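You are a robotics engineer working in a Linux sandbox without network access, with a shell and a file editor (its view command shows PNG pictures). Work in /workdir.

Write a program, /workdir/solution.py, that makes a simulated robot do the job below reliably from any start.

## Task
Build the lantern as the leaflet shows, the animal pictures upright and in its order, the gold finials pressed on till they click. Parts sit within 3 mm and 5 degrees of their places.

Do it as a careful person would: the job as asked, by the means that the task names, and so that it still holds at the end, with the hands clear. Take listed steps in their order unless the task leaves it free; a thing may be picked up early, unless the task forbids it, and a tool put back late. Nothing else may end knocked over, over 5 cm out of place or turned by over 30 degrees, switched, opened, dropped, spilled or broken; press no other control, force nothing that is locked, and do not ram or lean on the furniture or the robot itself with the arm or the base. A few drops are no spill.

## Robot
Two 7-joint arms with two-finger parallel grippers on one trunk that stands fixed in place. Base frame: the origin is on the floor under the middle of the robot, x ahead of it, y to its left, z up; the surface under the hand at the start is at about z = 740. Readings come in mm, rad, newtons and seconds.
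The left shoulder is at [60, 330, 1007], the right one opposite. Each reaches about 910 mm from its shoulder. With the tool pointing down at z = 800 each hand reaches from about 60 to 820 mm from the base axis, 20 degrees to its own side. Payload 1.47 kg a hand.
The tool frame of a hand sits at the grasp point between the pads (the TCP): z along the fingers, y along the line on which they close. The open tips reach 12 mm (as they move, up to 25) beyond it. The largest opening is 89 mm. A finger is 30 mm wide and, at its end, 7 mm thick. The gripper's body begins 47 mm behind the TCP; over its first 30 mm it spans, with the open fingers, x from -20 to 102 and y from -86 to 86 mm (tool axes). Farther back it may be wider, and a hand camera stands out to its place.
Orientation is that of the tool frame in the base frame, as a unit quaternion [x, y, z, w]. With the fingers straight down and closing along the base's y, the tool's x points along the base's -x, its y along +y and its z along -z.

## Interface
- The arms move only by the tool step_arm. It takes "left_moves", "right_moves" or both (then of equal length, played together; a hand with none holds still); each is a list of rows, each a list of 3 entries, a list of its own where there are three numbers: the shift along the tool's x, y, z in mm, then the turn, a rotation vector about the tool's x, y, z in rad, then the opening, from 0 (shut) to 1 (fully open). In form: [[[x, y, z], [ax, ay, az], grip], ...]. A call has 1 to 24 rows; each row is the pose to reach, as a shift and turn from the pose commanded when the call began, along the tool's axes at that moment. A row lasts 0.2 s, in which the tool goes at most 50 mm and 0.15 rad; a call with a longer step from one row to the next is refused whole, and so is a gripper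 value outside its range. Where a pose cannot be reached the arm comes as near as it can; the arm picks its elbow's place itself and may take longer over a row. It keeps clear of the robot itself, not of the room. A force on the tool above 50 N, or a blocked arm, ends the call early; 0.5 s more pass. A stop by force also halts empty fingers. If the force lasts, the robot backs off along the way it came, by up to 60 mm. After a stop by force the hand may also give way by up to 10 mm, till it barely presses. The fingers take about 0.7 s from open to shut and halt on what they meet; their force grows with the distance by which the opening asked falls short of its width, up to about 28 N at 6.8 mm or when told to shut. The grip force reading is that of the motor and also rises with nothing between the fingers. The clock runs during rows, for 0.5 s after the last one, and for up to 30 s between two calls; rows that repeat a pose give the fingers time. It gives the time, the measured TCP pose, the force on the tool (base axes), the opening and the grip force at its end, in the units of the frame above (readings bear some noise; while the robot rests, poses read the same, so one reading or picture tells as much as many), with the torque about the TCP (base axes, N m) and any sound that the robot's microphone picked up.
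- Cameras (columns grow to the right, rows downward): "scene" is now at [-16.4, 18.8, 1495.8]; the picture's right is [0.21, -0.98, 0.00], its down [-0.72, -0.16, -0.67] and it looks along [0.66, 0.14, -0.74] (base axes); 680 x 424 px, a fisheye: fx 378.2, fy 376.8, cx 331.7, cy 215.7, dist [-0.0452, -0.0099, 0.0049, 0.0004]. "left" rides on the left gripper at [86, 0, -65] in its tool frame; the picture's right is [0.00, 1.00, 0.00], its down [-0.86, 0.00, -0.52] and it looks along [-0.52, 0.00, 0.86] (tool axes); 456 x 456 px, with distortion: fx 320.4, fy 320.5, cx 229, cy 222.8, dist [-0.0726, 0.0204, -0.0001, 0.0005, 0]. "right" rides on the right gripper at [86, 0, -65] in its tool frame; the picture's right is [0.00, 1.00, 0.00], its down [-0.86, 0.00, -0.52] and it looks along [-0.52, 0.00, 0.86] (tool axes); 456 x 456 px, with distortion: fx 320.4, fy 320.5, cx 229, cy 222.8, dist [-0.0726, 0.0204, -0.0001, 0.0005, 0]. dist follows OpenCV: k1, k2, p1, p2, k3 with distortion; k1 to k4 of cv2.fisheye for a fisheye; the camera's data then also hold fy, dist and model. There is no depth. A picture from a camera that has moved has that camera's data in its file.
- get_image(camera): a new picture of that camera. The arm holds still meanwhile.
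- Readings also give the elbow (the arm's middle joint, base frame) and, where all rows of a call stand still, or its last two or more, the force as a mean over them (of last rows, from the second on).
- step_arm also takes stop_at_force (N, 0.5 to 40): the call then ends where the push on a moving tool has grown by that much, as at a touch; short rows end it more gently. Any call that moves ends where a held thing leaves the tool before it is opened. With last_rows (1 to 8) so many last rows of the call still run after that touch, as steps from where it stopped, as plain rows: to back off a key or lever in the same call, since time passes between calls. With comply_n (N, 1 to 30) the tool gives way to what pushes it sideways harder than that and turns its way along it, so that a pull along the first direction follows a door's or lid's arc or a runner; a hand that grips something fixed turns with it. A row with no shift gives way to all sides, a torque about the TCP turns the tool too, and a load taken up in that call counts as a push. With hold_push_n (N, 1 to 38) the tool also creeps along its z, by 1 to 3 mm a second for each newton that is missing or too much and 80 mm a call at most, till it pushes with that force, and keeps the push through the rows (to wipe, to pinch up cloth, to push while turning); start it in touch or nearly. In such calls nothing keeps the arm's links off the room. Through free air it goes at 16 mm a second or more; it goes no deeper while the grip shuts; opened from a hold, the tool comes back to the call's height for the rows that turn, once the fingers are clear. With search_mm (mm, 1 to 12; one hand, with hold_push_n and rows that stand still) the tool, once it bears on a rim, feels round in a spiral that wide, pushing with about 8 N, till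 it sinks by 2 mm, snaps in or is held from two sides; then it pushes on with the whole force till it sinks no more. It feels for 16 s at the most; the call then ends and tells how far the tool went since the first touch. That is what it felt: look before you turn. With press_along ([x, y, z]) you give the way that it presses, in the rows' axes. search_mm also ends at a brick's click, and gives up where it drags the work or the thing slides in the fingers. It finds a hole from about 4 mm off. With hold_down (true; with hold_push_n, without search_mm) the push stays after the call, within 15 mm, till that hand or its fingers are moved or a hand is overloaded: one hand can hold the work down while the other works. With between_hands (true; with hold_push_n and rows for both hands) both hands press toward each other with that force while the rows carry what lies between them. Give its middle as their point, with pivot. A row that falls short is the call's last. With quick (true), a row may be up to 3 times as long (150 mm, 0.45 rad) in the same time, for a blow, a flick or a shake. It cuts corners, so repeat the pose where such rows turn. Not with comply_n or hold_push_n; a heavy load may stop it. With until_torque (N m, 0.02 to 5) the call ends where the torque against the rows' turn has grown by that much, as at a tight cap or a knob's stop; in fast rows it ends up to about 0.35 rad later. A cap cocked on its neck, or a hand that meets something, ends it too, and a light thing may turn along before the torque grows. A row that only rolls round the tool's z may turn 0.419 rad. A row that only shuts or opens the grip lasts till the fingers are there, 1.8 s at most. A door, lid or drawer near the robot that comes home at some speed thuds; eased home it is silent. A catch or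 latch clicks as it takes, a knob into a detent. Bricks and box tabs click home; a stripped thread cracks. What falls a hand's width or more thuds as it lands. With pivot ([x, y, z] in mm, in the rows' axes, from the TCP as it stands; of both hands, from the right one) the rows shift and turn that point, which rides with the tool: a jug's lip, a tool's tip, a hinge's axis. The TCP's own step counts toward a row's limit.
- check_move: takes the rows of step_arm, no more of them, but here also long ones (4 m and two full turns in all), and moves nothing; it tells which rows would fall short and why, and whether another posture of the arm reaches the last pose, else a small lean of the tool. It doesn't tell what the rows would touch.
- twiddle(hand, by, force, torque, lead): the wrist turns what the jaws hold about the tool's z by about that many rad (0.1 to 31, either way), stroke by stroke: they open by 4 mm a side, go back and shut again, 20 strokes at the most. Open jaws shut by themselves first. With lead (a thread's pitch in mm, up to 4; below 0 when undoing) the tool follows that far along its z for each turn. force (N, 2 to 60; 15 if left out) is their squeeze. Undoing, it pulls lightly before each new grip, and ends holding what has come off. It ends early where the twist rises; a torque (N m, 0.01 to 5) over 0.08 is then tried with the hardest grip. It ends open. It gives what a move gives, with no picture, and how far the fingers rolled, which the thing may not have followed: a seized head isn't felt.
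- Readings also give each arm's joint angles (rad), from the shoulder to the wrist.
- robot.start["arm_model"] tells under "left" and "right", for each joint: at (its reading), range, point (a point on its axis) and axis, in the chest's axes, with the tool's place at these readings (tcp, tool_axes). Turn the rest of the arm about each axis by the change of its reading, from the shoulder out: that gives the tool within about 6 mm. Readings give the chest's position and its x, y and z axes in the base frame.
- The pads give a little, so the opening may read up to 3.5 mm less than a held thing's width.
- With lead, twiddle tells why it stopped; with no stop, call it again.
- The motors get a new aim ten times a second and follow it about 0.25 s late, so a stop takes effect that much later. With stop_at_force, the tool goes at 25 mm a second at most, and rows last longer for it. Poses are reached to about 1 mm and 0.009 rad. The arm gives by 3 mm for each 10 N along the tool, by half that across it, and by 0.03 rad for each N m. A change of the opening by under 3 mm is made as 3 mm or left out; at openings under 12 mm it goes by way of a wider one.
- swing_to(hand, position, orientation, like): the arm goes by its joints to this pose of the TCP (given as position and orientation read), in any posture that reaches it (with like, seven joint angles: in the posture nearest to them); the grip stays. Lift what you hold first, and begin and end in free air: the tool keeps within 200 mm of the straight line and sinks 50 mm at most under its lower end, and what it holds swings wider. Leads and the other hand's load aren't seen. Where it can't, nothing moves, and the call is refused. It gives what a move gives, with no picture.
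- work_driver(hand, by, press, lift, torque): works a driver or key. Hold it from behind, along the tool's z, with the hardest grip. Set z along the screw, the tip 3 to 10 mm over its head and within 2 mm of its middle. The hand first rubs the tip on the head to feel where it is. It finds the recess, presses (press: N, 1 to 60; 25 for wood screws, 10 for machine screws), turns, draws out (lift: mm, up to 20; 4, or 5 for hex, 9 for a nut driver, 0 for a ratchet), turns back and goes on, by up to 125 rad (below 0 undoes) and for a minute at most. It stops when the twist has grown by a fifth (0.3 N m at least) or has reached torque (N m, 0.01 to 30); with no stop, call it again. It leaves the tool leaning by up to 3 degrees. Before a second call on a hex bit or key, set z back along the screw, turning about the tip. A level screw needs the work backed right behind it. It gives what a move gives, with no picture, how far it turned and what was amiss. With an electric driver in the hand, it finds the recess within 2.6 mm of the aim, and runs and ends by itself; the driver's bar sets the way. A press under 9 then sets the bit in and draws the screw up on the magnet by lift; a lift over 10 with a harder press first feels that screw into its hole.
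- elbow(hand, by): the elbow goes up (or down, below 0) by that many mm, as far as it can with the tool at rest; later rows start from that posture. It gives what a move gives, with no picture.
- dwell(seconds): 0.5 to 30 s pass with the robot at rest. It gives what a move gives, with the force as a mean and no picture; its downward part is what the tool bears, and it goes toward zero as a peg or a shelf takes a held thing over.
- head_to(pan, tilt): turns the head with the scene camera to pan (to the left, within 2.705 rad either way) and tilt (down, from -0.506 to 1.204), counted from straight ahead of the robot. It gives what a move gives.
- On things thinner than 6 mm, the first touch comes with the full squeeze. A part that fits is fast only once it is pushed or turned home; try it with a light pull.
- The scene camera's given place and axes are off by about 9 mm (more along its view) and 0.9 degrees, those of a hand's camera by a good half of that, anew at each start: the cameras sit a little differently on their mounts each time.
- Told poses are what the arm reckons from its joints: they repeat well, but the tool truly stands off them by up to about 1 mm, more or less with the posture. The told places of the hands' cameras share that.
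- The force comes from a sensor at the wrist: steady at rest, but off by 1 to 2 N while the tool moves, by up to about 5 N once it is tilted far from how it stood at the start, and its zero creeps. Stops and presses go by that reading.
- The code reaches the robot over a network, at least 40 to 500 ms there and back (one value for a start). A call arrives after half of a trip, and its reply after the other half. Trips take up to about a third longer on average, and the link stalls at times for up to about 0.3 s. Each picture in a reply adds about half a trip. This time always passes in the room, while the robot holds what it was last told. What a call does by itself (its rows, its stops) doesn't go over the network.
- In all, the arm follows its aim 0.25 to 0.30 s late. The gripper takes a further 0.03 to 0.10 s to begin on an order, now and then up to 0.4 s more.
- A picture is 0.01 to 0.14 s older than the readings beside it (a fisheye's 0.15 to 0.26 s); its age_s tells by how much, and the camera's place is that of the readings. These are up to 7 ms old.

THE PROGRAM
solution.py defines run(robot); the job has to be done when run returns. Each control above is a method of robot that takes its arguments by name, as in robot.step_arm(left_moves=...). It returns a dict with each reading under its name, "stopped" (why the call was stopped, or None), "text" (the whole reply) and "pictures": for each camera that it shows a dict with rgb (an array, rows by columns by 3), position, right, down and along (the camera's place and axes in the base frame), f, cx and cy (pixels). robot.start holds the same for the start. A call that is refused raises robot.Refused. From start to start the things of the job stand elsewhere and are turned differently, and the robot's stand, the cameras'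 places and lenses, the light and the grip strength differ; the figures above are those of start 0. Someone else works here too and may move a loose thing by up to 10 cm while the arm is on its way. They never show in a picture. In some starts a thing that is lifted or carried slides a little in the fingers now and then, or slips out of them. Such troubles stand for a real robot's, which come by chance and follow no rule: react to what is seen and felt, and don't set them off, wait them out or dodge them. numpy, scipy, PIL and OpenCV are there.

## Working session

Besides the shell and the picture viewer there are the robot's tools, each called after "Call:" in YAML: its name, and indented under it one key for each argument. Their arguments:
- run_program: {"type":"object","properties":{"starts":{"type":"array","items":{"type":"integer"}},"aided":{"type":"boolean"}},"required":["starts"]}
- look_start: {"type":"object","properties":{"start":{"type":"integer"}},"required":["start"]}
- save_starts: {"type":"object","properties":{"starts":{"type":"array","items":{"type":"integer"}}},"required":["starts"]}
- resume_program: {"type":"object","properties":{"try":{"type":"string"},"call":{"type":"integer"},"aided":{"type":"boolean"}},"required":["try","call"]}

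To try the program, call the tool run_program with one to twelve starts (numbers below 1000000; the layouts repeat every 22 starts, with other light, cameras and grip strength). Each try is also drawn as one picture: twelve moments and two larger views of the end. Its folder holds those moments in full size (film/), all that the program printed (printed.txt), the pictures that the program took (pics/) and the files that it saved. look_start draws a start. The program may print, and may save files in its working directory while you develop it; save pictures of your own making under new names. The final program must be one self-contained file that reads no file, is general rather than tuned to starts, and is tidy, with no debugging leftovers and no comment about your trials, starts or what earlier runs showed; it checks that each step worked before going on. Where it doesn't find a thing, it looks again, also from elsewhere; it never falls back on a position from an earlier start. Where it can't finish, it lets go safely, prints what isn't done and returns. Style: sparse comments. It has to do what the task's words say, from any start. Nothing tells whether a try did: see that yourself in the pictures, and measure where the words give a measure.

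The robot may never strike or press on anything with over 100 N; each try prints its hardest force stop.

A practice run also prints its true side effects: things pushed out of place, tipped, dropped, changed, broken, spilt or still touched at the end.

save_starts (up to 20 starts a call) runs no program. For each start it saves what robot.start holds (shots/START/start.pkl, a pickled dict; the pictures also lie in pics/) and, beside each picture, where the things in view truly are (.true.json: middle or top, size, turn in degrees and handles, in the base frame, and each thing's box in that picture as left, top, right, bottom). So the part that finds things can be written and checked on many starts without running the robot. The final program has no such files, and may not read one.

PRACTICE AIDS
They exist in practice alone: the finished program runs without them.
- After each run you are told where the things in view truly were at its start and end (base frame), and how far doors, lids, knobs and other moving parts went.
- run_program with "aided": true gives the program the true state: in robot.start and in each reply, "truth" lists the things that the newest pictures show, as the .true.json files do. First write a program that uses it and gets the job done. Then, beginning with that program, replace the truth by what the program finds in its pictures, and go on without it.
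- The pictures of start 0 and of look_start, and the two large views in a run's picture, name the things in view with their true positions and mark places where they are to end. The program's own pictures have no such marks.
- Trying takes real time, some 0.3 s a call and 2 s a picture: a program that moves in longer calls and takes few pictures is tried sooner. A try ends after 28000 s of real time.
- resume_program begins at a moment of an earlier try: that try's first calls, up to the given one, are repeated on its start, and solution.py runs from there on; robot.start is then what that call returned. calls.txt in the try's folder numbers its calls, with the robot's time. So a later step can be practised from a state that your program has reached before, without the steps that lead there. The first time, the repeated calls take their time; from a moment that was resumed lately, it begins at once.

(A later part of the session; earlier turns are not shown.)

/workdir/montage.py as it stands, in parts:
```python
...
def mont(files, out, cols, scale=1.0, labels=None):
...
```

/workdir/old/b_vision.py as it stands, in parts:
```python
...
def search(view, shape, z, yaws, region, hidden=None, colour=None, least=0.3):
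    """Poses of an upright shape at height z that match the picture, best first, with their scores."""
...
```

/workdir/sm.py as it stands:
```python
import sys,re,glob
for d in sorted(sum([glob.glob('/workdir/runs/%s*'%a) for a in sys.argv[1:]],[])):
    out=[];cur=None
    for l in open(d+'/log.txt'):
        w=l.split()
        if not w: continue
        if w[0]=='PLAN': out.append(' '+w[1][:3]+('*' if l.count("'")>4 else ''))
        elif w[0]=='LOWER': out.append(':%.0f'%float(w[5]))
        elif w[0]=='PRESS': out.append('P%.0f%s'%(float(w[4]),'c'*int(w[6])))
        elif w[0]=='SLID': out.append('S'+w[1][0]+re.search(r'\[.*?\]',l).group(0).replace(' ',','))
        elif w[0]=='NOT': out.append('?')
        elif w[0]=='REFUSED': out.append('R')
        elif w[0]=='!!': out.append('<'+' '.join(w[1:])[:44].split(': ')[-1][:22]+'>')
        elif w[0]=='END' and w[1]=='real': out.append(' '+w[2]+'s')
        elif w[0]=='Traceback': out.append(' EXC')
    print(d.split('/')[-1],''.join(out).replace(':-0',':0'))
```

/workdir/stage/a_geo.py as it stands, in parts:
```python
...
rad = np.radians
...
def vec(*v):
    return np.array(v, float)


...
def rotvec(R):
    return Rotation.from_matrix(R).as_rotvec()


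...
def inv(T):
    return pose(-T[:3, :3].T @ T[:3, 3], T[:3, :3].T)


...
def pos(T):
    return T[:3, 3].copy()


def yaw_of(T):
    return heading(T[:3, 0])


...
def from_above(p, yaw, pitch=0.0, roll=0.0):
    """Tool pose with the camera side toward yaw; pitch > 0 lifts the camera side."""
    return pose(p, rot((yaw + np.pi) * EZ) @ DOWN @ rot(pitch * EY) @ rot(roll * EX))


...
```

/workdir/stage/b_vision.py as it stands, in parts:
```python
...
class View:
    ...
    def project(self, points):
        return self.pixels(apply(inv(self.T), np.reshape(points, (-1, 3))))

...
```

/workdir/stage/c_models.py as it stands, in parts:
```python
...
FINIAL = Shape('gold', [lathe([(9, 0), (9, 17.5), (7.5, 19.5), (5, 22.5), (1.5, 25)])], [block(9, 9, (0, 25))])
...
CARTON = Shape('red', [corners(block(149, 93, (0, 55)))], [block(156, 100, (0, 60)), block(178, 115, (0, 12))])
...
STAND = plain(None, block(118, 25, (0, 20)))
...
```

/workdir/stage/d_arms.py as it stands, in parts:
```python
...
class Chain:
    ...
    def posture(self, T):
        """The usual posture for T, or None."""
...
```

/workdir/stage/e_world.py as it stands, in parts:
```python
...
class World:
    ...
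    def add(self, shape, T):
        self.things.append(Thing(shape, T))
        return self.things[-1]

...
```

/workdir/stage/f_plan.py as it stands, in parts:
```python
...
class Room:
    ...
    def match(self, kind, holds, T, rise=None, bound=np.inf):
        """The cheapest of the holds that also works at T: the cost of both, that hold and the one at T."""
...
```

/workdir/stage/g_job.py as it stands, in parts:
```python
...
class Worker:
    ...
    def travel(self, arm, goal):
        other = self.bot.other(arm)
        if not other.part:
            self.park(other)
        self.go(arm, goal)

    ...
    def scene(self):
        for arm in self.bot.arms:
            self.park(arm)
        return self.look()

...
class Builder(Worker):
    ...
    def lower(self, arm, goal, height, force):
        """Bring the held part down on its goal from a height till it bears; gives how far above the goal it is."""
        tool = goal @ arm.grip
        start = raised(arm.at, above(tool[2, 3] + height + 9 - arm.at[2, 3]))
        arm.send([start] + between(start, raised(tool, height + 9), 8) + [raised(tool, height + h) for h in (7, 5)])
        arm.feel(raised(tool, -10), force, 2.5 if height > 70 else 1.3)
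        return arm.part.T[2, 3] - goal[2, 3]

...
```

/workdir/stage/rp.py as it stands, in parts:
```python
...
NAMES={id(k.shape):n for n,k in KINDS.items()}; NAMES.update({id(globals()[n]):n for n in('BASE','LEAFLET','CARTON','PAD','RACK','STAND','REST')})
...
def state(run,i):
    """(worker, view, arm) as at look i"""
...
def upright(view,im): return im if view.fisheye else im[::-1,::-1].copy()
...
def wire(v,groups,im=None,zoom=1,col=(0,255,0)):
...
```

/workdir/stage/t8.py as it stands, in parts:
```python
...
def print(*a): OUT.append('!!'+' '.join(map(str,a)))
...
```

Call:
run_program:
  starts: [2204,2205,2206,2207,2208,2210]

```text
start 2204: the program ran to its end; ended at 1278 s after 661 calls; force stops 0; side effects: none; picture: runs/033_start2204/film.png
truly, at the start (base frame, mm): electric candle middle [613.0, 51.0, 778.0], turned 92.0 degrees; grooved post middle [685.0, 442.0, 828.0], turned -90.0 degrees; grooved post middle [685.0, 392.0, 828.0], turned -90.0 degrees; grooved post middle [686.0, 342.0, 828.0], turned -90.0 degrees; grooved post middle [686.0, 292.0, 828.0], turned -90.0 degrees; rabbit pane middle [643.0, 670.0, 794.0], turned -90.0 degrees; fret rail middle [711.0, 176.0, 751.0], turned -35.0 degrees; dog pane middle [643.0, 550.0, 794.0], turned -90.0 degrees; fret rail middle [352.0, -140.0, 751.0], turned 83.0 degrees; cat pane middle [658.0, -83.0, 794.0], turned -85.0 degrees; fret rail middle [448.0, 8.0, 751.0], turned 107.0 degrees; bear pane middle [669.0, -202.0, 794.0], turned -85.0 degrees; fret rail middle [518.0, -16.0, 751.0], turned -110.0 degrees; top frame middle [513.0, 432.0, 761.0], turned -82.0 degrees; lantern roof middle [479.0, 588.0, 770.0], turned 60.0 degrees; gold finial middle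 [535.0, -124.0, 749.0], turned 42.0 degrees
truly, at the end (base frame, mm): grooved post middle [488.0, 148.0, 830.0], turned 180.0 degrees; grooved post middle [488.0, 252.0, 830.0], turned 180.0 degrees; grooved post middle [592.0, 148.0, 830.0], turned 180.0 degrees; grooved post middle [592.0, 252.0, 830.0], turned 180.0 degrees; rabbit pane middle [488.0, 200.0, 816.0], turned -90.0 degrees; fret rail middle [488.0, 200.0, 875.0], turned 90.0 degrees; top frame middle [540.0, 200.0, 892.0], turned 180.0 degrees; lantern roof middle [540.0, 199.0, 920.0], turned 0.0 degrees; gold finial middle [592.0, 252.0, 910.0], turned 51.0 degrees; gold finial middle [488.0, 148.0, 910.0], turned -134.0 degrees; gold finial middle [592.0, 148.0, 910.0], turned -106.0 degrees; gold finial middle [488.0, 252.0, 910.0], turned 122.0 degrees; frame rest middle [513.0, 432.0, 748.0], turned -82.0 degrees
rail: it went astray
finial: the right arm fell 126 mm short
finial: the right arm fell 126 mm short
finial: the right arm fell 126 mm short
finial: it lies otherwise than it seemed
finial: it lies otherwise than it seemed
the lantern is built

start 2205: the program ran to its end; ended at 1368 s after 699 calls; force stops 0; side effects: none; picture: runs/033_start2205/film.png
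truly, at the start (base frame, mm): electric candle middle [701.0, 12.0, 778.0], turned 86.0 degrees; grooved post middle [705.0, 256.0, 828.0], turned -93.0 degrees; grooved post middle [703.0, 206.0, 828.0], turned -93.0 degrees; grooved post middle [700.0, 156.0, 828.0], turned -93.0 degrees; grooved post middle [698.0, 106.0, 828.0], turned -93.0 degrees; rabbit pane middle [615.0, 505.0, 794.0], turned -83.0 degrees; fret rail middle [292.0, -293.0, 751.0], turned -124.0 degrees; dog pane middle [630.0, 386.0, 794.0], turned -83.0 degrees; fret rail middle [581.0, -96.0, 751.0], turned -69.0 degrees; cat pane middle [718.0, -185.0, 794.0], turned -94.0 degrees; fret rail middle [386.0, 7.0, 751.0], turned 109.0 degrees; bear pane middle [710.0, -305.0, 794.0], turned -94.0 degrees; fret rail middle [520.0, -183.0, 751.0], turned -154.0 degrees; top frame middle [535.0, 236.0, 761.0], turned -94.0 degrees; lantern roof middle [389.0, 457.0, 770.0], turned -167.0 degrees; gold finial middle [326.0, 163.0, 749.0], turned -36.0 degrees
truly, at the end (base frame, mm): grooved post middle [488.0, -2.0, 830.0], turned -180.0 degrees; grooved post middle [488.0, 102.0, 830.0], turned 180.0 degrees; grooved post middle [592.0, -2.0, 830.0], turned 180.0 degrees; grooved post middle [592.0, 102.0, 830.0], turned 180.0 degrees; rabbit pane middle [488.0, 50.0, 816.0], turned -90.0 degrees; fret rail middle [541.0, 102.0, 875.0], turned 179.0 degrees; dog pane middle [541.0, -3.0, 816.0], turned 0.0 degrees; fret rail middle [592.0, 49.0, 875.0], turned -90.0 degrees; cat pane middle [592.0, 49.0, 816.0], turned -90.0 degrees; fret rail middle [541.0, -3.0, 875.0], turned 180.0 degrees; bear pane middle [541.0, 102.0, 816.0], turned 180.0 degrees; fret rail middle [488.0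, 50.0, 875.0], turned -90.0 degrees; top frame middle [540.0, 50.0, 892.0], turned 180.0 degrees; lantern roof middle [389.0, 457.0, 770.0], turned -167.0 degrees; gold finial middle [326.0, 163.0, 749.0], turned -36.0 degrees; gold finial middle [488.0, -2.0, 910.0], turned -134.0 degrees
frame: it went astray
finial: it lies otherwise than it seemed
finial: the right arm fell 35 mm short
finial: the right arm fell 33 mm short
finial: the right arm fell 35 mm short
finial: it lies otherwise than it seemed
finial: the right arm fell 95 mm short
finial: the right arm fell 94 mm short
finial: the right arm fell 100 mm short
finial: the right arm fell 98 mm short
finial: the right arm fell 100 mm short
finial: the right arm fell 101 mm short
finial: the right arm fell 100 mm short
finial: the right arm fell 101 mm short
finial: the right arm fell 101 mm short
giving up: the right arm fell 101 mm short
not built in: 1 x finial, 1 x roof

start 2206: the program ran to its end; ended at 1442 s after 628 calls; force stops 0; side effects: none; picture: runs/033_start2206/film.png
truly, at the start (base frame, mm): electric candle middle [616.0, 11.0, 778.0], turned 173.0 degrees; grooved post middle [687.0, 397.0, 828.0], turned -95.0 degrees; grooved post middle [683.0, 347.0, 828.0], turned -95.0 degrees; grooved post middle [678.0, 298.0, 828.0], turned -95.0 degrees; grooved post middle [673.0, 248.0, 828.0], turned -95.0 degrees; rabbit pane middle [618.0, 637.0, 794.0], turned -88.0 degrees; fret rail middle [614.0, -350.0, 751.0], turned -16.0 degrees; dog pane middle [621.0, 517.0, 794.0], turned -88.0 degrees; fret rail middle [487.0, -113.0, 751.0], turned -100.0 degrees; cat pane middle [703.0, -67.0, 794.0], turned -97.0 degrees; fret rail middle [427.0, -38.0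, 751.0], turned -61.0 degrees; bear pane middle [688.0, -186.0, 794.0], turned -97.0 degrees; fret rail middle [510.0, -205.0, 751.0], turned -147.0 degrees; top frame middle [445.0, 361.0, 761.0], turned -117.0 degrees; lantern roof middle [526.0, 591.0, 770.0], turned -76.0 degrees; gold finial middle [538.0, 29.0, 749.0], turned -121.0 degrees
truly, at the end (base frame, mm): grooved post middle [488.0, 98.0, 830.0], turned 179.0 degrees; grooved post middle [488.0, 202.0, 830.0], turned -180.0 degrees; grooved post middle [592.0, 98.0, 830.0], turned -180.0 degrees; grooved post middle [592.0, 202.0, 830.0], turned -180.0 degrees; rabbit pane middle [488.0, 150.0, 816.0], turned -90.0 degrees; fret rail middle [488.0, 150.0, 875.0], turned -90.0 degrees; top frame middle [540.0, 150.0, 892.0], turned 180.0 degrees; lantern roof middle [540.0, 150.0, 920.0], turned -90.0 degrees; gold finial middle [488.0, 202.0, 910.0], turned 151.0 degrees; gold finial middle [488.0, 98.0, 910.0], turned -135.0 degrees; gold finial middle [592.0, 98.0, 910.0], turned -107.0 degrees; gold finial middle [592.0, 202.0, 910.0], turned 29.0 degrees; frame rest middle [444.0, 362.0, 748.0], turned -117.0 degrees
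candle: it went astray
the lantern is built

start 2207: the program ran to its end; ended at 1390 s after 715 calls; force stops 0; side effects: none; picture: runs/033_start2207/film.png
truly, at the start (base frame, mm): electric candle middle [598.0, 5.0, 778.0], turned 122.0 degrees; grooved post middle [671.0, 368.0, 828.0], turned -87.0 degrees; grooved post middle [674.0, 318.0, 828.0], turned -87.0 degrees; grooved post middle [677.0, 268.0, 828.0], turned -87.0 degrees; grooved post middle [680.0, 218.0, 828.0], turned -87.0 degrees; rabbit pane middle [656.0, 607.0, 794.0], turned -96.0 degrees; fret rail middle [393.0, 16.0, 751.0], turned 24.0 degrees; dog pane middle [644.0, 487.0, 794.0], turned -96.0 degrees; fret rail middle [727.0, -108.0, 751.0], turned -82.0 degrees; cat pane middle [638.0, -101.0, 794.0], turned -99.0 degrees; fret rail middle [719.0, 120.0, 751.0], turned -157.0 degrees; bear pane middle [618.0, -219.0, 794.0], turned -99.0 degrees; fret rail middle [462.0, -126.0, 751.0], turned -30.0 degrees; top frame middle [454.0, 351.0, 761.0], turned -104.0 degrees; lantern roof middle [411.0, 573.0, 770.0], turned 148.0 degrees; gold finial middle [758.0, 58.0, 749.0], turned 45.0 degrees
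truly, at the end (base frame, mm): grooved post middle [488.0, 98.0, 830.0], turned 179.0 degrees; grooved post middle [488.0, 202.0, 830.0], turned 180.0 degrees; grooved post middle [592.0, 98.0, 830.0], turned 180.0 degrees; grooved post middle [592.0, 202.0, 830.0], turned -180.0 degrees; rabbit pane middle [488.0, 149.0, 816.0], turned -90.0 degrees; fret rail middle [488.0, 150.0, 875.0], turned 90.0 degrees; cat pane middle [592.0, 149.0, 816.0], turned -90.0 degrees; top frame middle [540.0, 150.0, 892.0], turned 0.0 degrees; lantern roof middle [540.0, 150.0, 919.0], turned 90.0 degrees; gold finial middle [488.0, 98.0, 910.0], turned -138.0 degrees; gold finial middle [488.0, 202.0, 910.0], turned 121.0 degrees; gold finial middle [592.0, 98.0, 910.0], turned -104.0 degrees; gold finial middle [592.0, 202.0, 910.0], turned 30.0 degrees; frame rest middle [454.0, 351.0, 748.0], turned -104.0 degrees
finial: it lies otherwise than it seemed
finial: the fingers met something on their way down
finial: the fingers missed it
finial: the fingers missed it
finial: the fingers missed it
finial: the fingers missed it
finial: the fingers missed it
finial: the fingers missed it
finial: the fingers missed it
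finial: the fingers missed it
the lantern is built

start 2208: the program ran to its end; ended at 1217 s after 633 calls; force stops 0; side effects: none; picture: runs/033_start2208/film.png
truly, at the start (base frame, mm): electric candle middle [726.0, -117.0, 778.0], turned 12.0 degrees; grooved post middle [726.0, 393.0, 828.0], turned -105.0 degrees; grooved post middle [713.0, 345.0, 828.0], turned -105.0 degrees; grooved post middle [700.0, 296.0, 828.0], turned -105.0 degrees; grooved post middle [687.0, 248.0, 828.0], turned -105.0 degrees; rabbit pane middle [636.0, 629.0, 794.0], turned -81.0 degrees; fret rail middle [802.0, -184.0, 751.0], turned 72.0 degrees; dog pane middle [654.0, 510.0, 794.0], turned -81.0 degrees; fret rail middle [581.0, -246.0, 751.0], turned 179.0 degrees; cat pane middle [647.0, -31.0, 794.0], turned -104.0 degrees; fret rail middle [354.0, 135.0, 751.0], turned -94.0 degrees; bear pane middle [617.0, -147.0, 794.0], turned -104.0 degrees; fret rail middle [487.0, -204.0, 751.0], turned 106.0 degrees; top frame middle [526.0, 350.0, 761.0], turned -108.0 degrees; lantern roof middle [507.0, 515.0, 770.0], turned 167.0 degrees; gold finial middle [502.0, -310.0, 749.0], turned 44.0 degrees
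truly, at the end (base frame, mm): grooved post middle [488.0, 98.0, 830.0], turned 180.0 degrees; grooved post middle [488.0, 202.0, 830.0], turned -180.0 degrees; grooved post middle [592.0, 98.0, 830.0], turned -180.0 degrees; grooved post middle [592.0, 202.0, 830.0], turned -180.0 degrees; rabbit pane middle [488.0, 150.0, 816.0], turned -90.0 degrees; fret rail middle [488.0, 150.0, 875.0], turned -90.0 degrees; top frame middle [540.0, 150.0, 892.0], turned -91.0 degrees; lantern roof middle [541.0, 150.0, 920.0], turned 89.0 degrees; gold finial middle [592.0, 98.0, 910.0], turned -89.0 degrees; gold finial middle [488.0, 98.0, 910.0], turned -150.0 degrees; gold finial middle [488.0, 202.0, 910.0], turned 120.0 degrees; gold finial middle [592.0, 202.0, 910.0], turned 30.0 degrees
bear: it lies otherwise than it seemed
finial: it lies otherwise than it seemed
finial: it lies otherwise than it seemed
the lantern is built

start 2210: the program ran to its end; ended at 1382 s after 675 calls; force stops 0; side effects: none; picture: runs/033_start2210/film.png
truly, at the start (base frame, mm): electric candle middle [529.0, 25.0, 778.0], turned -8.0 degrees; grooved post middle [680.0, 435.0, 828.0], turned -90.0 degrees; grooved post middle [680.0, 385.0, 828.0], turned -90.0 degrees; grooved post middle [680.0, 335.0, 828.0], turned -90.0 degrees; grooved post middle [680.0, 285.0, 828.0], turned -90.0 degrees; rabbit pane middle [634.0, 707.0, 794.0], turned -81.0 degrees; fret rail middle [378.0, -4.0, 751.0], turned 72.0 degrees; dog pane middle [652.0, 589.0, 794.0], turned -81.0 degrees; fret rail middle [385.0, -113.0, 751.0], turned -27.0 degrees; cat pane middle [697.0, -60.0, 794.0], turned -90.0 degrees; fret rail middle [683.0, 71.0, 751.0],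 turned 68.0 degrees; bear pane middle [698.0, -180.0, 794.0], turned -90.0 degrees; fret rail middle [475.0, -29.0, 751.0], turned 166.0 degrees; top frame middle [446.0, 401.0, 761.0], turned -83.0 degrees; lantern roof middle [797.0, 344.0, 770.0], turned 161.0 degrees; gold finial middle [562.0, -176.0, 749.0], turned 58.0 degrees
truly, at the end (base frame, mm): grooved post middle [488.0, 148.0, 830.0], turned -180.0 degrees; grooved post middle [488.0, 252.0, 830.0], turned -180.0 degrees; grooved post middle [592.0, 148.0, 830.0], turned 180.0 degrees; rabbit pane middle [488.0, 200.0, 816.0], turned -90.0 degrees; fret rail middle [488.0, 200.0, 875.0], turned 90.0 degrees; dog pane middle [541.0, 147.0, 816.0], turned 0.0 degrees; top frame middle [540.0, 200.0, 892.0], turned -180.0 degrees; lantern roof middle [541.0, 200.0, 920.0], turned -180.0 degrees; gold finial middle [592.0, 148.0, 910.0], turned -89.0 degrees; gold finial middle [592.0, 252.0, 910.0], turned 61.0 degrees; gold finial middle [488.0, 252.0, 910.0], turned 148.0 degrees; gold finial middle [488.0, 148.0, 910.0], turned -89.0 degrees; frame rest middle [446.0, 401.0, 748.0], turned -83.0 degrees
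post: it does not go in
the lantern is built
```

```bash
cd /workdir; python3 sm.py 033 | cut -c1-700; grep -n -B14 -m1 "fell 126" runs/033_start2204/log.txt | cut -c1-260
```

```text
033_start2204  can:0 pos:14SF[15.3,20.7]:16:0 pos:15SF[13.5,19.,]:15:0 pos:15SF[15.8,22.,]:0 pos:2 rab:0 dog:0 cat:0 bea*:1 rai:0 rai:2 rai<it went astray> rai:0 rai:0 fra:0 fin:1P-1c finR<the right arm fell 126> finR<the right arm fell 126> finR<the right arm fell 126> fin:1P-1c fin<it lies otherwise than> fin*:0:2P-1c fin*<it lies otherwise than> fin:1P-1c roo:0<the lantern is built> 1483s
033_start2205  can:1 pos:0 pos:0 pos:14SF[16.4,19.7]:16:15:15:15:15:15:16:15:17:17:14:15:16:15:15:17:17:0 pos:15SF[15.8,18.8]:16:1 rab:0 dog:0 cat:0 bea:0 rai:22:0 rai:0 rai:0 rai:0 fra<it went astray> fra:5P-1 fin<it lies otherwise than> fin:1P-1c fin:2P-0c finR<the right arm fell 35 > finRR<the right arm fell 33 > finRR<the right arm fell 35 > fin*:-1:1P-1c fin*<it lies otherwise than> finR<the right arm fell 95 > finR<the right arm fell 94 > finR<the right arm fell 100> finR<the right arm fell 98 > finR<the right arm fell 100> finR<the right arm fell 101> finR<the right arm fell 100> finR<the right arm fell 101> finR<the right arm fell 101><the right arm fell 101><1 x finial, 1 x roof> 15
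033_start2206  can<it went astray> can:0 pos:14SF[14.5,20.2]:17:0 pos:15SF[14.3,18.9]:17:0 pos:14SF[16.5,20.7]:15:-1 pos:15SF[15.2,18.6]:15:0 rab:0 dog:0 cat:1 bea:0 rai:0 rai:0 rai:0 rai:-1 fra:0 fin:1P-0c fin*:0:2P-0c fin*:0:2P0c fin*:0:1P-0c roo:1<the lantern is built> 1588s
033_start2207  can:0 pos:2 pos:0 pos:0 pos:0 rab:0 dog:6P-1 cat:0 bea:0 rai:0 rai:0 rai:0 rai:0 fra:1 fin*:0:2P-1c fin*:0:2P-1c fin*<it lies otherwise than> fin:1P-1c fin*<the fingers met someth> fin*<the fingers missed it> fin*<the fingers missed it> fin*<the fingers missed it> fin*<the fingers missed it> fin*<the fingers missed it> fin*<the fingers missed it> fin*<the fingers missed it> fin*<the fingers missed it> fin*:1:1P-1c roo:1<the lantern is built> 1534s
033_start2208  can:16SF[35.4,80.4]:17:0 pos:14SF[16.2,19.6]:14:0 pos:0 pos:15SF[17.4,22.2]:15:0 pos:15SF[17.3,20.9]:0 rab:0 dog:0 cat:0 bea<it lies otherwise than> bea:0 rai:0 rai:0 rai:0 rai:0 fra:0 fin:2P-0c fin<it lies otherwise than> fin*:0:1P-1c fin*:1:1P-1c fin*<it lies otherwise than> fin*:0:2P-1c roo:1<the lantern is built> 1424s
033_start2210  can:0 pos:15SF[13.5,19.6]:15:0 pos:15SF[13.9,17.5]:16:0 pos:14SF[17.1,22.6]:15:14:15:15:14:16:17:14:14:17:17:17:16:16:15:15:17:14:16<it does not go in> pos:17SF[15.7,19.2]:16:15:17:16:15:17:17:15:0 pos:15SF[16.6,19.2]:15:0 rab:0 dog:0 cat:0 bea*:-1 rai:0 rai:0 rai:0 rai:0 fra:0 fin:2P-1c fin:2P-0c fin*:0:1P-1c fin*:0:1P-0c roo:1<the lantern is built> 1618s
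532-   464 step_ l 8  t870 [489.  147.9 996.1] F [ 0.   0.5 -0.4] g 0.0  
533- PRESS finial left height -0.7 clicks 1
534- look 74 left call 466
535- LANTERN 0.68 344 [-1.1 -0.5 -0. ] 0.03 deg swell 0.00 -> [539.5 199.6] 0.04
536-PLAN finial [403. 220.] -> [592. 148.] ['r2:0.0', 'r2:3.6'] 11s call 466 real 1046
537-   467 swing l 0  t884 [ 434.5  407.1 1061. ] F [0.4 0.2 0.1] g 0.0  
538-   468 swing l 0  t885 [ 259.9  539.6 1100. ] F [0.2 0.2 0. ] g 0.0  
539-   469 step_ r 5  t888 [ 400.5 -329.9 1300.2] F [-0.2  0.1  0.2] g 28.0  
540-   470 swing r 0  t890 [ 529.2  -97.4 1150.5] F [0.3 0.9 0.9] g 28.0  
541- REFUSED swing_to it found no way there; nothing moved
542-   472 step_ r 13  t893 [386.8 227.1 975.8] F [ 0.3 -0.2  2.7] g 28.0  
543-   473 step_ r 4  t894 [386.1 227.6 968.1] F [ 0.3 -0.4  2.1] g 28.0  
544-   474 step_ r 4  t895 [386.1 227.5 968. ] F [ 0.5 -0.3  2.2] g 28.0  
545-   475 step_ r 4  t896 [386.1 227.5 968. ] F [ 0.5 -0.1  2.4] g 28.0  
546:!! finial: the right arm fell 126 mm short
```

```bash
cd /workdir; grep -n -B9 -m1 "fell 35" runs/033_start2205/log.txt | cut -c1-300;  grep -n -B12 -A8 -m1 "fell 95" runs/033_start2205/log.txt | cut -c1-300
```

```text
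637- look 76 right call 528
638- LANTERN 0.71 447 [-1.7  0.3 -0.1] -0.06 deg swell -0.00 -> [538.4  49.6] -0.35
639-PLAN finial [336. 156.] -> [590.  -3.] ['r5:0.8', 'r5:1.2'] 5s call 528 real 1323
640-   529 step_ r 2  t1066 [ 488.1  100.5 1056.2] F [ 0.6  0.3 -0.1] g 0.0  
641- REFUSED swing_to it found no way there; nothing moved
642-   531 step_ r 20  t1072 [342.4 164.6 861.5] F [0.6 0.  0.2] g 0.0  
643-   532 step_ r 3  t1073 [342.7 164.6 861.9] F [0.8 0.  0.3] g 0.0  
644-   533 step_ r 3  t1074 [342.7 164.6 861.9] F [ 0.8 -0.1  0.2] g 0.0  
645-   534 step_ r 3  t1074 [342.7 164.6 861.9] F [ 0.8 -0.2  0.2] g 0.0  
646:!! finial: the right arm fell 35 mm short
748- FIT locate finial 0.48 34 moved [-2.6  1.6 -0. ] deg [-169.7   -0.    -0. ] swell -0.24 
749- FIT locate finial 0.48 34 moved [ 0.4  0.2 -0. ] deg [ 0.6  0.  -0. ] swell -0.04 
750-!! finial: it lies otherwise than it seemed
751-PLAN finial [336. 156.] -> [588.  -1.] ['r5:0.8', 'r5:1.2'] 2s call 627 real 1497
752-   628 swing l 0  t1254 [389.6 371.5 968.1] F [ 0.3 -0.5 -0.6] g 34.1  
753-   629 swing l 0  t1256 [ 259.2  540.  1100.5] F [ 0.5 -0.7 -0.7] g 34.1  
754-   630 swing r 0  t1259 [ 467.2 -107.3 1024.6] F [0.3 0.4 0.3] g 28.3  
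755- REFUSED swing_to it found no way there; nothing moved
756-   632 step_ r 10  t1262 [353.6 137.7 921.5] F [ 0.1  0.5 -0.3] g 28.3  
757-   633 step_ r 3  t1263 [353.6 138.6 921.7] F [0.2 0.1 0.1] g 28.3  
758-   634 step_ r 3  t1264 [353.6 138.5 921.6] F [0.4 0.2 0.1] g 28.3  
759-   635 step_ r 3  t1265 [353.6 138.5 921.6] F [0.3 0.2 0. ] g 28.3  
760:!! finial: the right arm fell 95 mm short
761-PLAN finial [336. 156.] -> [588.  -1.] ['r2:0.0', 'r2:2.2'] 2s call 635 real 1507
762- REFUSED swing_to it found no way there; nothing moved
763-   637 step_ r 5  t1268 [353.6 138.5 921.6] F [0.3 0.2 0.2] g 28.3  
764-   638 step_ r 3  t1269 [353.6 138.5 921.6] F [0.3 0.  0.1] g 28.3  
765-   639 step_ r 3  t1270 [353.6 138.5 921.6] F [0.3 0.2 0.1] g 28.3  
766-   640 step_ r 3  t1270 [353.6 138.5 921.6] F [0.2 0.1 0.1] g 28.3  
767-!! finial: the right arm fell 94 mm short
768-   641 step_ l 1  t1272 [ 260.   539.8 1099.7] F [ 0.5 -0.4 -0.3] g 88.3  
```

```bash
cd /workdir; awk '/^PLAN post/{n++} n==3||n==4' runs/033_start2210/log.txt | grep -v "step_ l 4 \|MISSED" | awk '/LOWER/{printf "  -> %s\n", $6; next} /STOP/{printf "%s", substr($0, index($0,"["), 46); next} {print substr($0,1,130)}' | head -78
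```

```text
PLAN post [680. 386.] -> [488. 252.] ['l0:0.0', 'l0:0.0'] 0s call 139 real 371
   140 step_ l 2  t274 [ 590.2  149.3 1007.5] F [-0.3  0.3 -0.6] g 29.2  
   141 swing l 0  t276 [ 679.4  385.8 1005.5] F [-0.5  1.2 -0.3] g 29.2  
   142 step_ l 2  t277 [679.7 385.5 945.9] F [ 0.  -0.2 -0.4] g 29.2  
   143 step_ l 1  t279 [679.5 385.5 946. ] F [-0.1  0.3  0. ] g 32.0  
 look 29 left call 145
 FIT locate post 0.95 117 moved [-0.2 -0.7 -0. ] deg [0.  0.  0.4] swell -0.63 
 FIT locate post 0.95 143 moved [-0.  -0.4 -0. ] deg [ 0.   0.  -0.2] swell -0.36 
   146 step_ l 3  t282 [680.  384.5 933.8] F [-0.2  0.3 -0.1] g 32.0  
   147 step_ l 13 5 t285 [679.6 384.4 871.2] F [-0.1  0.  -0.2] g 32.0  
   148 step_ l 1  t286 [680.4 384.7 871.4] F [-0.3  0.1  0.4] g 18.0  
   149 step_ l 8  t289 [680.1 384.1 946.1] F [ 0.   0.1 -0.4] g 18.0  
   150 swing l 0  t292 [488.1 251.5 975.6] F [ 0.4  0.3 -0.2] g 18.0  
   151 step_ l 2  t293 [488.4 252.1 915.3] F [-0.2  0.1 -0.2] g 18.0  
 look 30 left call 153
 LANTERN 0.98 333 [-0.2 -0.   0.1] -0.02 deg swell 0.03 -> [539.8 200.3] -0.04
[488.2 253.1 888. ] F [-0.7  0.  -0.6] g 18.0   -> 14.5
 look 31 left call 157
 SLID False [17.1 22.6] 
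[488.5 252.  888.8] F [-0.1  0.1 -0.2] g 18.0   -> 15.3
[486.6 252.5 887.3] F [-0.1 -0.1 -0.8] g 18.0   -> 13.8
[488.  251.7 888.1] F [-0.2  0.2 -0.2] g 18.0   -> 14.6
[488.5 253.3 888.9] F [ 0.2 -0.3 -0.1] g 18.0   -> 15.4
[486.5 252.6 888. ] F [-0.1  0.5  0.3] g 18.0   -> 14.5
[489.  252.8 889.3] F [-0.8  0.   0. ] g 18.0   -> 15.8
[490.4 250.9 890.3] F [-0.3  0.2 -0.3] g 18.0   -> 16.8
[486.7 252.8 887.9] F [-0.1 -0.7 -0.5] g 18.0   -> 14.4
[485.6 252.2 888. ] F [ 0.   0.1 -0.3] g 18.0   -> 14.5
[490.6 252.8 890.5] F [-0.1  0.2  0.4] g 18.0   -> 17.0
[488.3 252.  890.2] F [-0.1  0.1  0.5] g 18.0   -> 16.7
[489.5 254.8 890.4] F [-0.4  0.2 -0.1] g 18.0   -> 16.9
[486.8 250.2 889.1] F [-0.3  0.5  0.1] g 18.0   -> 15.6
[488.6 250.8 889.5] F [-0.1  0.1 -0.2] g 18.0   -> 16.0
[487.6 253.5 888.4] F [-0.2 -0.5  0.3] g 18.0   -> 14.9
[484.8 250.7 888.7] F [1.  0.6 0.2] g 18.0 STO  -> 15.2
[491.  253.9 890.2] F [ 0.   0.4 -0.4] g 18.0   -> 16.7
[485.2 253.8 887.7] F [ 0.1 -1.  -0.9] g 18.0   -> 14.2
[490.3 251.2 890. ] F [-0.3  0.3  0.2] g 18.0   -> 16.5
   196 step_ l 8  t390 [490.7 251.4 915.8] F [-0.2  0.  -0.5] g 18.0  
!! post: it does not go in
PLAN post [491. 252.] -> [488. 252.] ['l8:0.0', 'l8:0.0'] 0s call 196 real 516
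   197 step_ l 1  t391 [488.6 252.3 914.6] F [-0.1  0.4 -0.5] g 18.0  
 look 32 left call 199
 LANTERN 0.96 324 [0.5 0.2 0.2] 0.01 deg swell 0.06 -> [540.4 200.5] -0.03
[488.1 252.9 890.3] F [-0.4  0.2  0.3] g 18.0   -> 16.7
 look 33 left call 203
 SLID False [15.7 19.2] 
[490.3 252.6 890.1] F [-0.3  0.2  0. ] g 18.0   -> 16.5
[487.3 252.5 888.5] F [-0.8  0.2  0.1] g 18.0   -> 14.9
[489.7 250.6 890.2] F [-0.8  0.1  0.5] g 18.0   -> 16.6
[488.8 253.7 890.1] F [-0.5  0.1 -0.4] g 18.0   -> 16.5
[486.7 251.4 888.9] F [-0.8  0.1  0.1] g 18.0   -> 15.3
[490.5 252.9 890.3] F [-0.1 -0.1 -0.2] g 18.0   -> 16.7
[490.6 250.8 890.3] F [-0.4  0.2  0.3] g 18.0   -> 16.7
[487.  253.  888.8] F [-0.7  0.1  0.1] g 18.0   -> 15.2
[485.7 252.8 873.4] F [0.  0.2 0. ] g 18.0 STO  -> -0.2
   222 step_ l 1  t444 [485.6 252.8 873.4] F [-0.5  0.1 -0.1] g 29.2  
   223 step_ l 8  t446 [485.4 253.1 948.2] F [-0.1 -0.1 -0.4] g 29.2  
 look 34 left call 225
 LANTERN 0.94 355 [-0.5 -0.2  0.3] -0.04 deg swell -0.02 -> [539.9 200.4] -0.07
 FIT shows post 0.92 154 moved [-0.2 -0.1 -0.2] deg [-0.  -0.2 -0.1] swell -0.23 
```

```bash
cd /workdir; cat > stage/t13.py <<'EOF'
import re,glob,numpy as np,pickle
np.set_printoptions(precision=1,suppress=True,linewidth=170)
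def arr(s): return np.array([float(x) for x in s.split()])
D=[]
for f in sorted(glob.glob('/workdir/runs/03[1-9]*/log.txt')):
    cur=None
    for l in open(f):
        if l.startswith('PLAN'):
            m=re.match(r'PLAN (\w+) \[(.*?)\] -> \[(.*?)\] \[\'(\w+)',l)
            if not(cur and cur['kind']==m[1]=='post' and not cur['done']): cur=dict(f=f.split('/')[-2],kind=m[1],to=arr(m[3]),g=m[4],tries=[],done=False); D.append(cur)
        elif cur is None: continue
        elif ' step_ ' in l: p=arr(re.search(r'\[(.*?)\]',l)[1]); F=arr(re.search(r'F \[(.*?)\]',l)[1]); 
        elif l.startswith(' LOWER'):
            m=re.search(r'short (\S+) off \[(.*?)\]',l); h=float(m[1]); cur['tries'].append(np.r_[p[:2],p[:2]-arr(m[2]),h,F[:2]]); cur['done']=h<8
D=[d for d in D if d['kind']=='post' and d['done']]
pickle.dump(D,open('/tmp/posts.pkl','wb'))
by={}
for d in D:
    T=np.array(d['tries']); base=np.round((d['to']-0)/1)
    corner=(int(d['to'][0]) in range(484,492)or int(d['to'][0]) in range(534,542), )
    by.setdefault((d['g'][0],round(d['to'][0]/50),),[]).append(np.r_[T[-1,:2]-T[0,2:4],len(T)])
for k,v in by.items(): v=np.array(v); print(k,len(v),'hole-aim mean',v.mean(0),'sd',v.std(0))
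A=np.vstack([np.c_[np.array(d['tries'])[:-1,:4]-np.tile(d['tries'][-1][:2],2),np.array(d['tries'])[:-1,4]] for d in D if len(d['tries'])>1])
for name,c in (('measured',A[:,:2]),('commanded',A[:,2:4])):
    r=np.abs(c).max(1); print(name)
    for a in np.arange(0,4,0.5):
        k=(r>=a)&(r<a+.5+9*(a>3)); print('  %.1f n%d h %.1f sd %.1f'%(a,k.sum(),A[k,4].mean(),A[k,4].std()))
print('meas-cmd sd',(A[:,:2]-A[:,2:4]).std(0),'corr with cmd',[np.corrcoef(A[:,k]-A[:,k+2],A[:,k+2])[0,1].round(2) for k in (0,1)])
S=np.array([d['tries'][-1] for d in D]); print('success cmd-hole',(S[:,2:4]-S[:,:2]).std(0),np.percentile(np.abs(S[:,2:4]-S[:,:2]).max(1),[50,75,90,100]))
print(sorted(len(d['tries']) for d in D))
for d in D:
    if len(d['tries'])>8: print(d['f'],d['to'],d['tries'][-1][:2]-d['tries'][0][2:4])
EOF
python3 stage/t13.py; grep -m3 "force on the tool" runs/033_start2210/calls.txt | cut -c1-400
```

```text
('l', 12) 21 hole-aim mean [-0.6 -5.1  2. ] sd [ 0.7 22.1  1. ]
('l', 10) 22 hole-aim mean [-0.5 -0.1  4.4] sd [1.  0.6 6.8]
('l', 13) 4 hole-aim mean [-1.1 -0.1  2.5] sd [0.8 0.3 0.9]
('l', 11) 4 hole-aim mean [-0.3 -0.1  2.8] sd [0.8 0.1 1.1]
measured
  0.0 n3 h 14.9 sd 0.2
  0.5 n22 h 14.6 sd 0.4
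  1.0 n25 h 15.1 sd 0.6
  1.5 n8 h 15.0 sd 0.5
  2.0 n14 h 15.4 sd 0.7
  2.5 n14 h 15.5 sd 0.9
  3.0 n7 h 16.2 sd 0.6
  3.5 n16 h 16.5 sd 0.5
commanded
  0.0 n2 h 14.9 sd 0.0
  0.5 n14 h 15.0 sd 0.7
  1.0 n19 h 14.9 sd 0.8
  1.5 n15 h 15.3 sd 0.9
  2.0 n23 h 15.1 sd 0.6
  2.5 n12 h 15.6 sd 0.8
  3.0 n8 h 16.0 sd 0.6
  3.5 n16 h 16.2 sd 0.6
meas-cmd sd [0.6 0.6] corr with cmd [np.float64(-0.36), np.float64(-0.07)]
success cmd-hole [0.6 0.4] [0.5 0.8 1.1 1.5]
[1, 1, 1, 1, 1, 1, 1, 1, 1, 1, 1, 1, 1, 1, 1, 1, 1, 1, 1, 1, 2, 2, 2, 3, 3, 3, 3, 3, 3, 3, 3, 3, 3, 3, 3, 3, 3, 3, 3, 3, 3, 3, 3, 3, 3, 3, 4, 4, 9, 19, 30]
031_start0 [488. 252.] [-2.4  0.6]
033_start2205 [488. 102.] [-2.3  0.6]
033_start2210 [488. 252.] [-2.5 -0.3]
```

```bash
cd /workdir; n=$(grep -n "met something" runs/033_start2207/log.txt | cut -d: -f1); sed -n "$((n-14)),$((n+62))p" runs/033_start2207/log.txt | grep -v "swing\|step_ . [238] \|step_ . 13 5 .*[0-9] *$" | cut -c1-150; grep -n "PLAN finial" runs/033_start2207/log.txt | tail -5 | cut -c1-150
```

```text
 PRESS finial left height -0.8 clicks 1
 look 76 left call 540
 LANTERN 0.79 441 [0.4 0.2 0.3] 0.02 deg swell 0.01 -> [540.1 149.8] -0.11
PLAN finial [ 747. -263.] -> [488. 202.] ['r4:9.1', 'r4:0.0', 'l5:0.0', 'l5:2.0'] 3s call 540 real 1233
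 look 77 right call 546
 FIT locate finial 0.65 40 moved [-0.3 -0.1 -0. ] deg [-3.6  0.  -0. ] swell -0.24 
 FIT locate finial 0.71 42 moved [ 0.3  0.1 -0. ] deg [-1.4  0.  -0. ] swell -0.12 
   548 step_ r 13 5 t1059 [ 736.6 -260.8  771.6] F [1.2 0.  0.1] g 33.5 STOP 
!! finial: the fingers met something on their way down
PLAN finial [ 747. -264.] -> [488. 202.] ['r6:10.0', 'r6:0.0', 'l5:0.0', 'l5:2.0'] 3s call 549 real 1248
 look 78 right call 553
 FIT locate finial 0.62 43 moved [-0.8 -1.2 -0. ] deg [2.1 0.  0. ] swell -0.07 
 FIT locate finial 0.65 44 moved [-0.2 -0.4 -0. ] deg [0.2 0.  0. ] swell -0.06 
   556 step_ r 1  t1077 [ 736.7 -262.7  772.1] F [ 0.8 -0.4  1.4] g 21.5  
   557 step_ r 1  t1078 [ 736.6 -262.5  771.8] F [0.9 0.3 0.2] g 33.5  
!! finial: the fingers missed it
PLAN finial [ 746. -264.] -> [488. 202.] ['r4:11.7', 'r4:0.0', 'l5:0.0', 'l5:2.0'] 4s call 558 real 1265
 look 79 right call 561
 FIT locate finial 0.68 42 moved [ 0.8 -0.2 -0. ] deg [ 1.2 -0.   0. ] swell -0.14 
 FIT locate finial 0.73 44 moved [ 0.6  0.  -0. ] deg [-0.7  0.  -0. ] swell -0.11 
   564 step_ r 1  t1096 [ 736.4 -263.1  771.7] F [1.2 0.4 0.2] g 22.0  
   565 step_ r 1  t1097 [ 736.4 -263.2  771.7] F [1.2 0.5 0.1] g 33.5  
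!! finial: the fingers missed it
   567 step_ r 1  t1100 [ 736.8 -263.5  846.7] F [ 1.   0.3 -0.2] g 88.8  
 look 80 right call 570
 look 81 right call 573
 find finial [('0.52', 746, -264)]
PLAN finial [ 746. -264.] -> [488. 202.] ['r4:9.3', 'r4:0.0', 'l5:0.0', 'l5:2.0'] 4s call 573 real 1293
   575 step_ r 1  t1118 [ 736.1 -262.4  846.9] F [1.2 0.7 0.1] g 34.0  
 look 82 right call 577
 FIT locate finial 0.71 45 moved [-0.4  0.4 -0. ] deg [-1.4 -0.  -0. ] swell -0.34 
 FIT locate finial 0.77 47 moved [ 0.5 -0.1 -0. ] deg [0.8 0.  0. ] swell -0.08 
   580 step_ r 1  t1124 [ 735.7 -263.1  771.7] F [1.4 0.3 0. ] g 22.0  
   581 step_ r 1  t1125 [ 735.6 -263.1  771.6] F [ 1.4  0.5 -0.3] g 34.0  
!! finial: the fingers missed it
PLAN finial [ 746. -264.] -> [488. 202.] ['r6:9.8', 'r6:0.0', 'l5:0.0', 'l5:2.0'] 5s call 582 real 1312
 look 83 right call 585
 FIT locate finial 0.66 46 moved [-0.7  0.  -0. ] deg [1.3 0.  0. ] swell -0.06 
 FIT locate finial 0.66 45 moved [ 0.1 -0.5 -0. ] deg [1.3 0.  0. ] swell -0.09 
   588 step_ r 1  t1143 [ 735.1 -262.7  771.3] F [1.2 0.9 0. ] g 22.0  
   589 step_ r 1  t1144 [ 735.2 -262.7  771.4] F [ 1.2  0.8 -0.1] g 33.5  
!! finial: the fingers missed it
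PLAN finial [ 745. -264.] -> [488. 202.] ['r4:11.2', 'r4:0.0', 'l5:0.0', 'l5:2.0'] 4s call 590 real 1329
 look 84 right call 593
 FIT locate finial 0.69 43 moved [-0.7  0.7 -0. ] deg [0.1 0.  0. ] swell -0.13 
 FIT locate finial 0.79 47 moved [ 0.2  0.2 -0. ] deg [-0.5  0.  -0. ] swell -0.11 
   596 step_ r 1  t1162 [ 733.4 -262.4  771.4] F [0.8 0.1 0.2] g 21.5  
   597 step_ r 1  t1163 [ 733.4 -262.4  771.5] F [1.  0.3 0.1] g 33.5  
678:PLAN finial [ 745. -264.] -> [488. 202.] ['r4:11.2', 'r4:0.0', 'l5:0.0', 'l5:2.0'] 4s call 590 real 1329
695:PLAN finial [ 743. -262.] -> [488. 202.] ['r4:8.9', 'r4:0.0', 'l5:0.0', 'l5:2.0'] 3s call 605 real 1355
707:PLAN finial [ 743. -262.] -> [488. 202.] ['r6:9.5', 'r6:0.0', 'l5:0.0', 'l5:2.0'] 4s call 614 real 1370
718:PLAN finial [ 741. -262.] -> [488. 202.] ['r9:9.2', 'r9:0.0', 'l5:0.0', 'l5:2.0'] 4s call 622 real 1383
736:PLAN finial [ 739. -260.] -> [488. 202.] ['r4:7.4', 'r4:0.0', 'l5:0.0', 'l5:2.0'] 4s call 638 real 1407
```

```bash
cd /workdir/stage; python3 - <<'EOF'
from rp import *
ims=[]
for i in (77,78,79,83,85,88):
    try: w,v,a=state('033_start2207',i)
    except Exception as e: print(e); continue
    f=[t for t in w.world.things if t.shape is FINIAL and t not in w.built]
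    if not f: continue
    im=wire(v,[(t.shape.blocks,t.T) for t in f],zoom=3)
    u,vv=(v.project(f[0].middle)[0]*3).astype(int); im=cv2.copyMakeBorder(im,200,200,200,200,0)[vv:vv+400,u:u+400]
    ims.append(upright(v,im))
mont(ims,'/workdir/pics/t.png',3)
w,v,a=state('033_start2207',78); print([(NAMES[id(t.shape)],pos(t.T)[:2].round(),round(np.degrees(yaw_of(t.T)))) for t in w.world.things if t.shape in (CARTON,STAND)])
EOF
n=$(grep -n "PLAN finial \[ 739" ../runs/033_start2207/log.txt | cut -d: -f1); sed -n "$((n-16)),$((n+12))p" ../runs/033_start2207/log.txt | grep "step_ . 1 \|step_ . 13\|FIT" | cut -c1-120
```

```text
[('CARTON', array([ 870., -408.]), -2), ('STAND', array([646., 546.]), -95), ('STAND', array([ 627., -160.]), -100)]
 FIT locate finial 0.80 49 moved [-0.4  1.3 -0. ] deg [-2.  0. -0.] swell -0.08 
 FIT locate finial 0.83 51 moved [ 0.  -0.3 -0. ] deg [-0.2  0.  -0. ] swell 0.02 
   627 step_ r 13 5 t1224 [ 732.  -257.9  772.6] F [1.8 0.8 0.3] g 34.0  
   628 step_ r 1  t1225 [ 732.2 -257.8  772.1] F [1.3 0.7 0.5] g 21.5  
   629 step_ r 1  t1226 [ 732.3 -258.   772.6] F [ 1.7 -0.1  0.8] g 34.0  
   631 step_ r 1  t1230 [ 732.4 -259.   847.5] F [ 1.9  0.4 -0.4] g 88.8  
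   640 step_ r 1  t1249 [ 733.1 -262.   846.8] F [ 0.8  0.6 -0.1] g 34.0  
 FIT locate finial 0.67 42 moved [-0.1 -0.6 -0. ] deg [-2.7  0.  -0. ] swell -0.23 
 FIT locate finial 0.75 45 moved [ 0.4 -0.5 -0. ] deg [0.3 0.  0. ] swell -0.07 
   644 step_ r 13 5 t1254 [ 732.6 -262.8  772.2] F [1.3 0.5 0.1] g 34.0  
   645 step_ r 1  t1256 [ 732.5 -262.8  772. ] F [1.4 0.4 0.1] g 17.2  
```

View /workdir/pics/t.png

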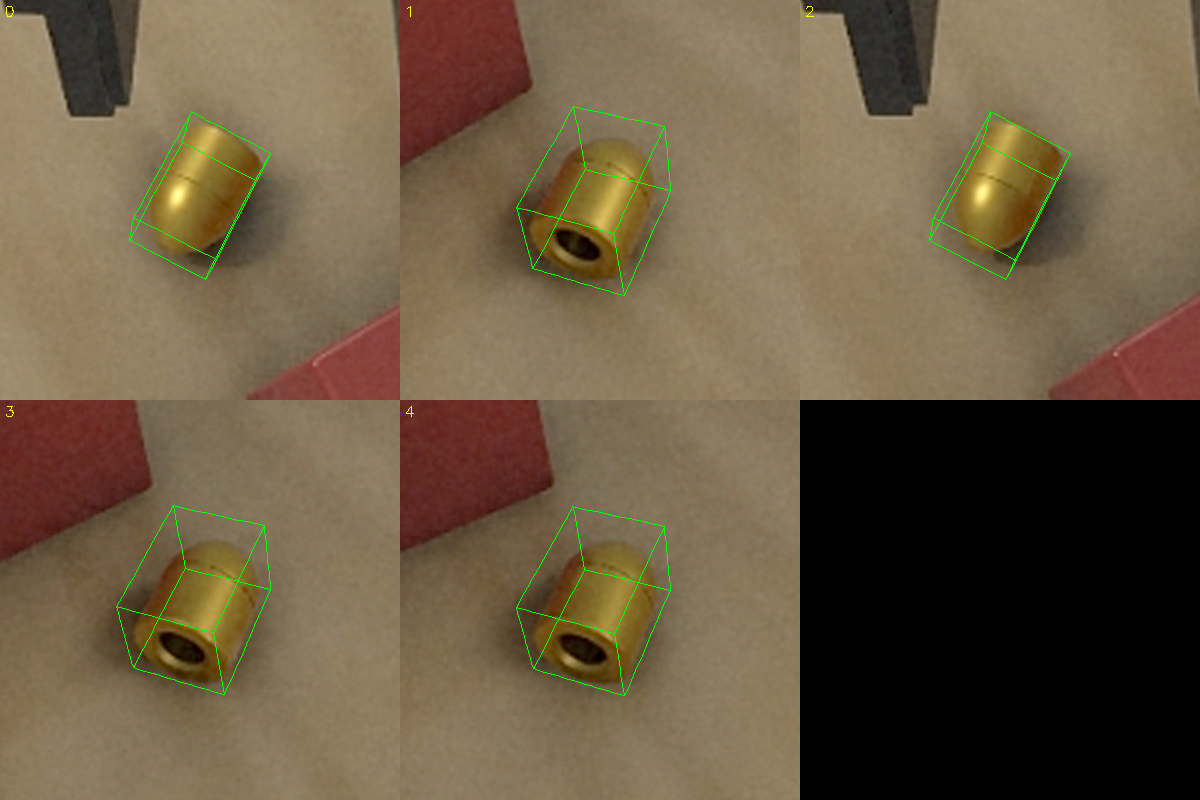

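```bash
cd /workdir/stage; cat > exp3.py <<'EOF'


def run(robot):
    s = Builder(robot)
    s.world.low, s.world.high = vec(190, -450), vec(1000, 850)
    s.scene()
    said = set()
    for arm in s.bot.arms:
        sign = -np.sign(arm.chain.shoulder[1])
        def at(h, r, z, pitch=0):
            a = sign * rad(h)
            return from_above(arm.chain.shoulder * (1, 1, 0) + (r * np.cos(a), r * np.sin(a), z), a, rad(pitch))
        s.travel(arm, at(30, 560, 1000))
        for z, pitch in ((780, 0), (930, 0), (780, 30), (780, -30)):
            line = []
            for r in (330, 400, 470, 540, 610, 680):
                if arm.chain.posture(at(30, r, z, pitch)) is None:
                    line.append('%d:-' % r)
                    continue
                lo, hi = 30, 94
                for _ in range(5):
                    h = (lo + hi) / 2
                    rows = []
                    for T in (at(30, r, z, pitch), at((30 + h) / 2, r, z, pitch), at(h, r, z, pitch)):
                        S = inv(arm.aim) @ T
                        rows.append([pos(S).tolist(), rotvec(S[:3, :3]).tolist(), 0.4])
                    text = robot.check_move(**{arm.name + '_moves': rows})['text']
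                    key = re.sub(r'[-\d.]+', '#', text)[:260]
                    if key not in said and len(said) < 4:
                        said.add(key)
                        print(text[:300])
                    lo, hi = (lo, h) if re.search('short|cannot|can.t', text) and not re.search('no row|none', text.lower()) else (h, hi)
                q = arm.chain.posture(at(lo, r, z, pitch))
                line.append('%d:%d(q1 %.2f)' % (r, lo, 9 if q is None else q[1]))
            print(arm.name, z, pitch, ' '.join(line))
EOF
cat a_geo.py b_vision.py c_models.py d_arms.py e_world.py f_plan.py g_job.py exp3.py > ../solution.py
```

```text
(no output)
```

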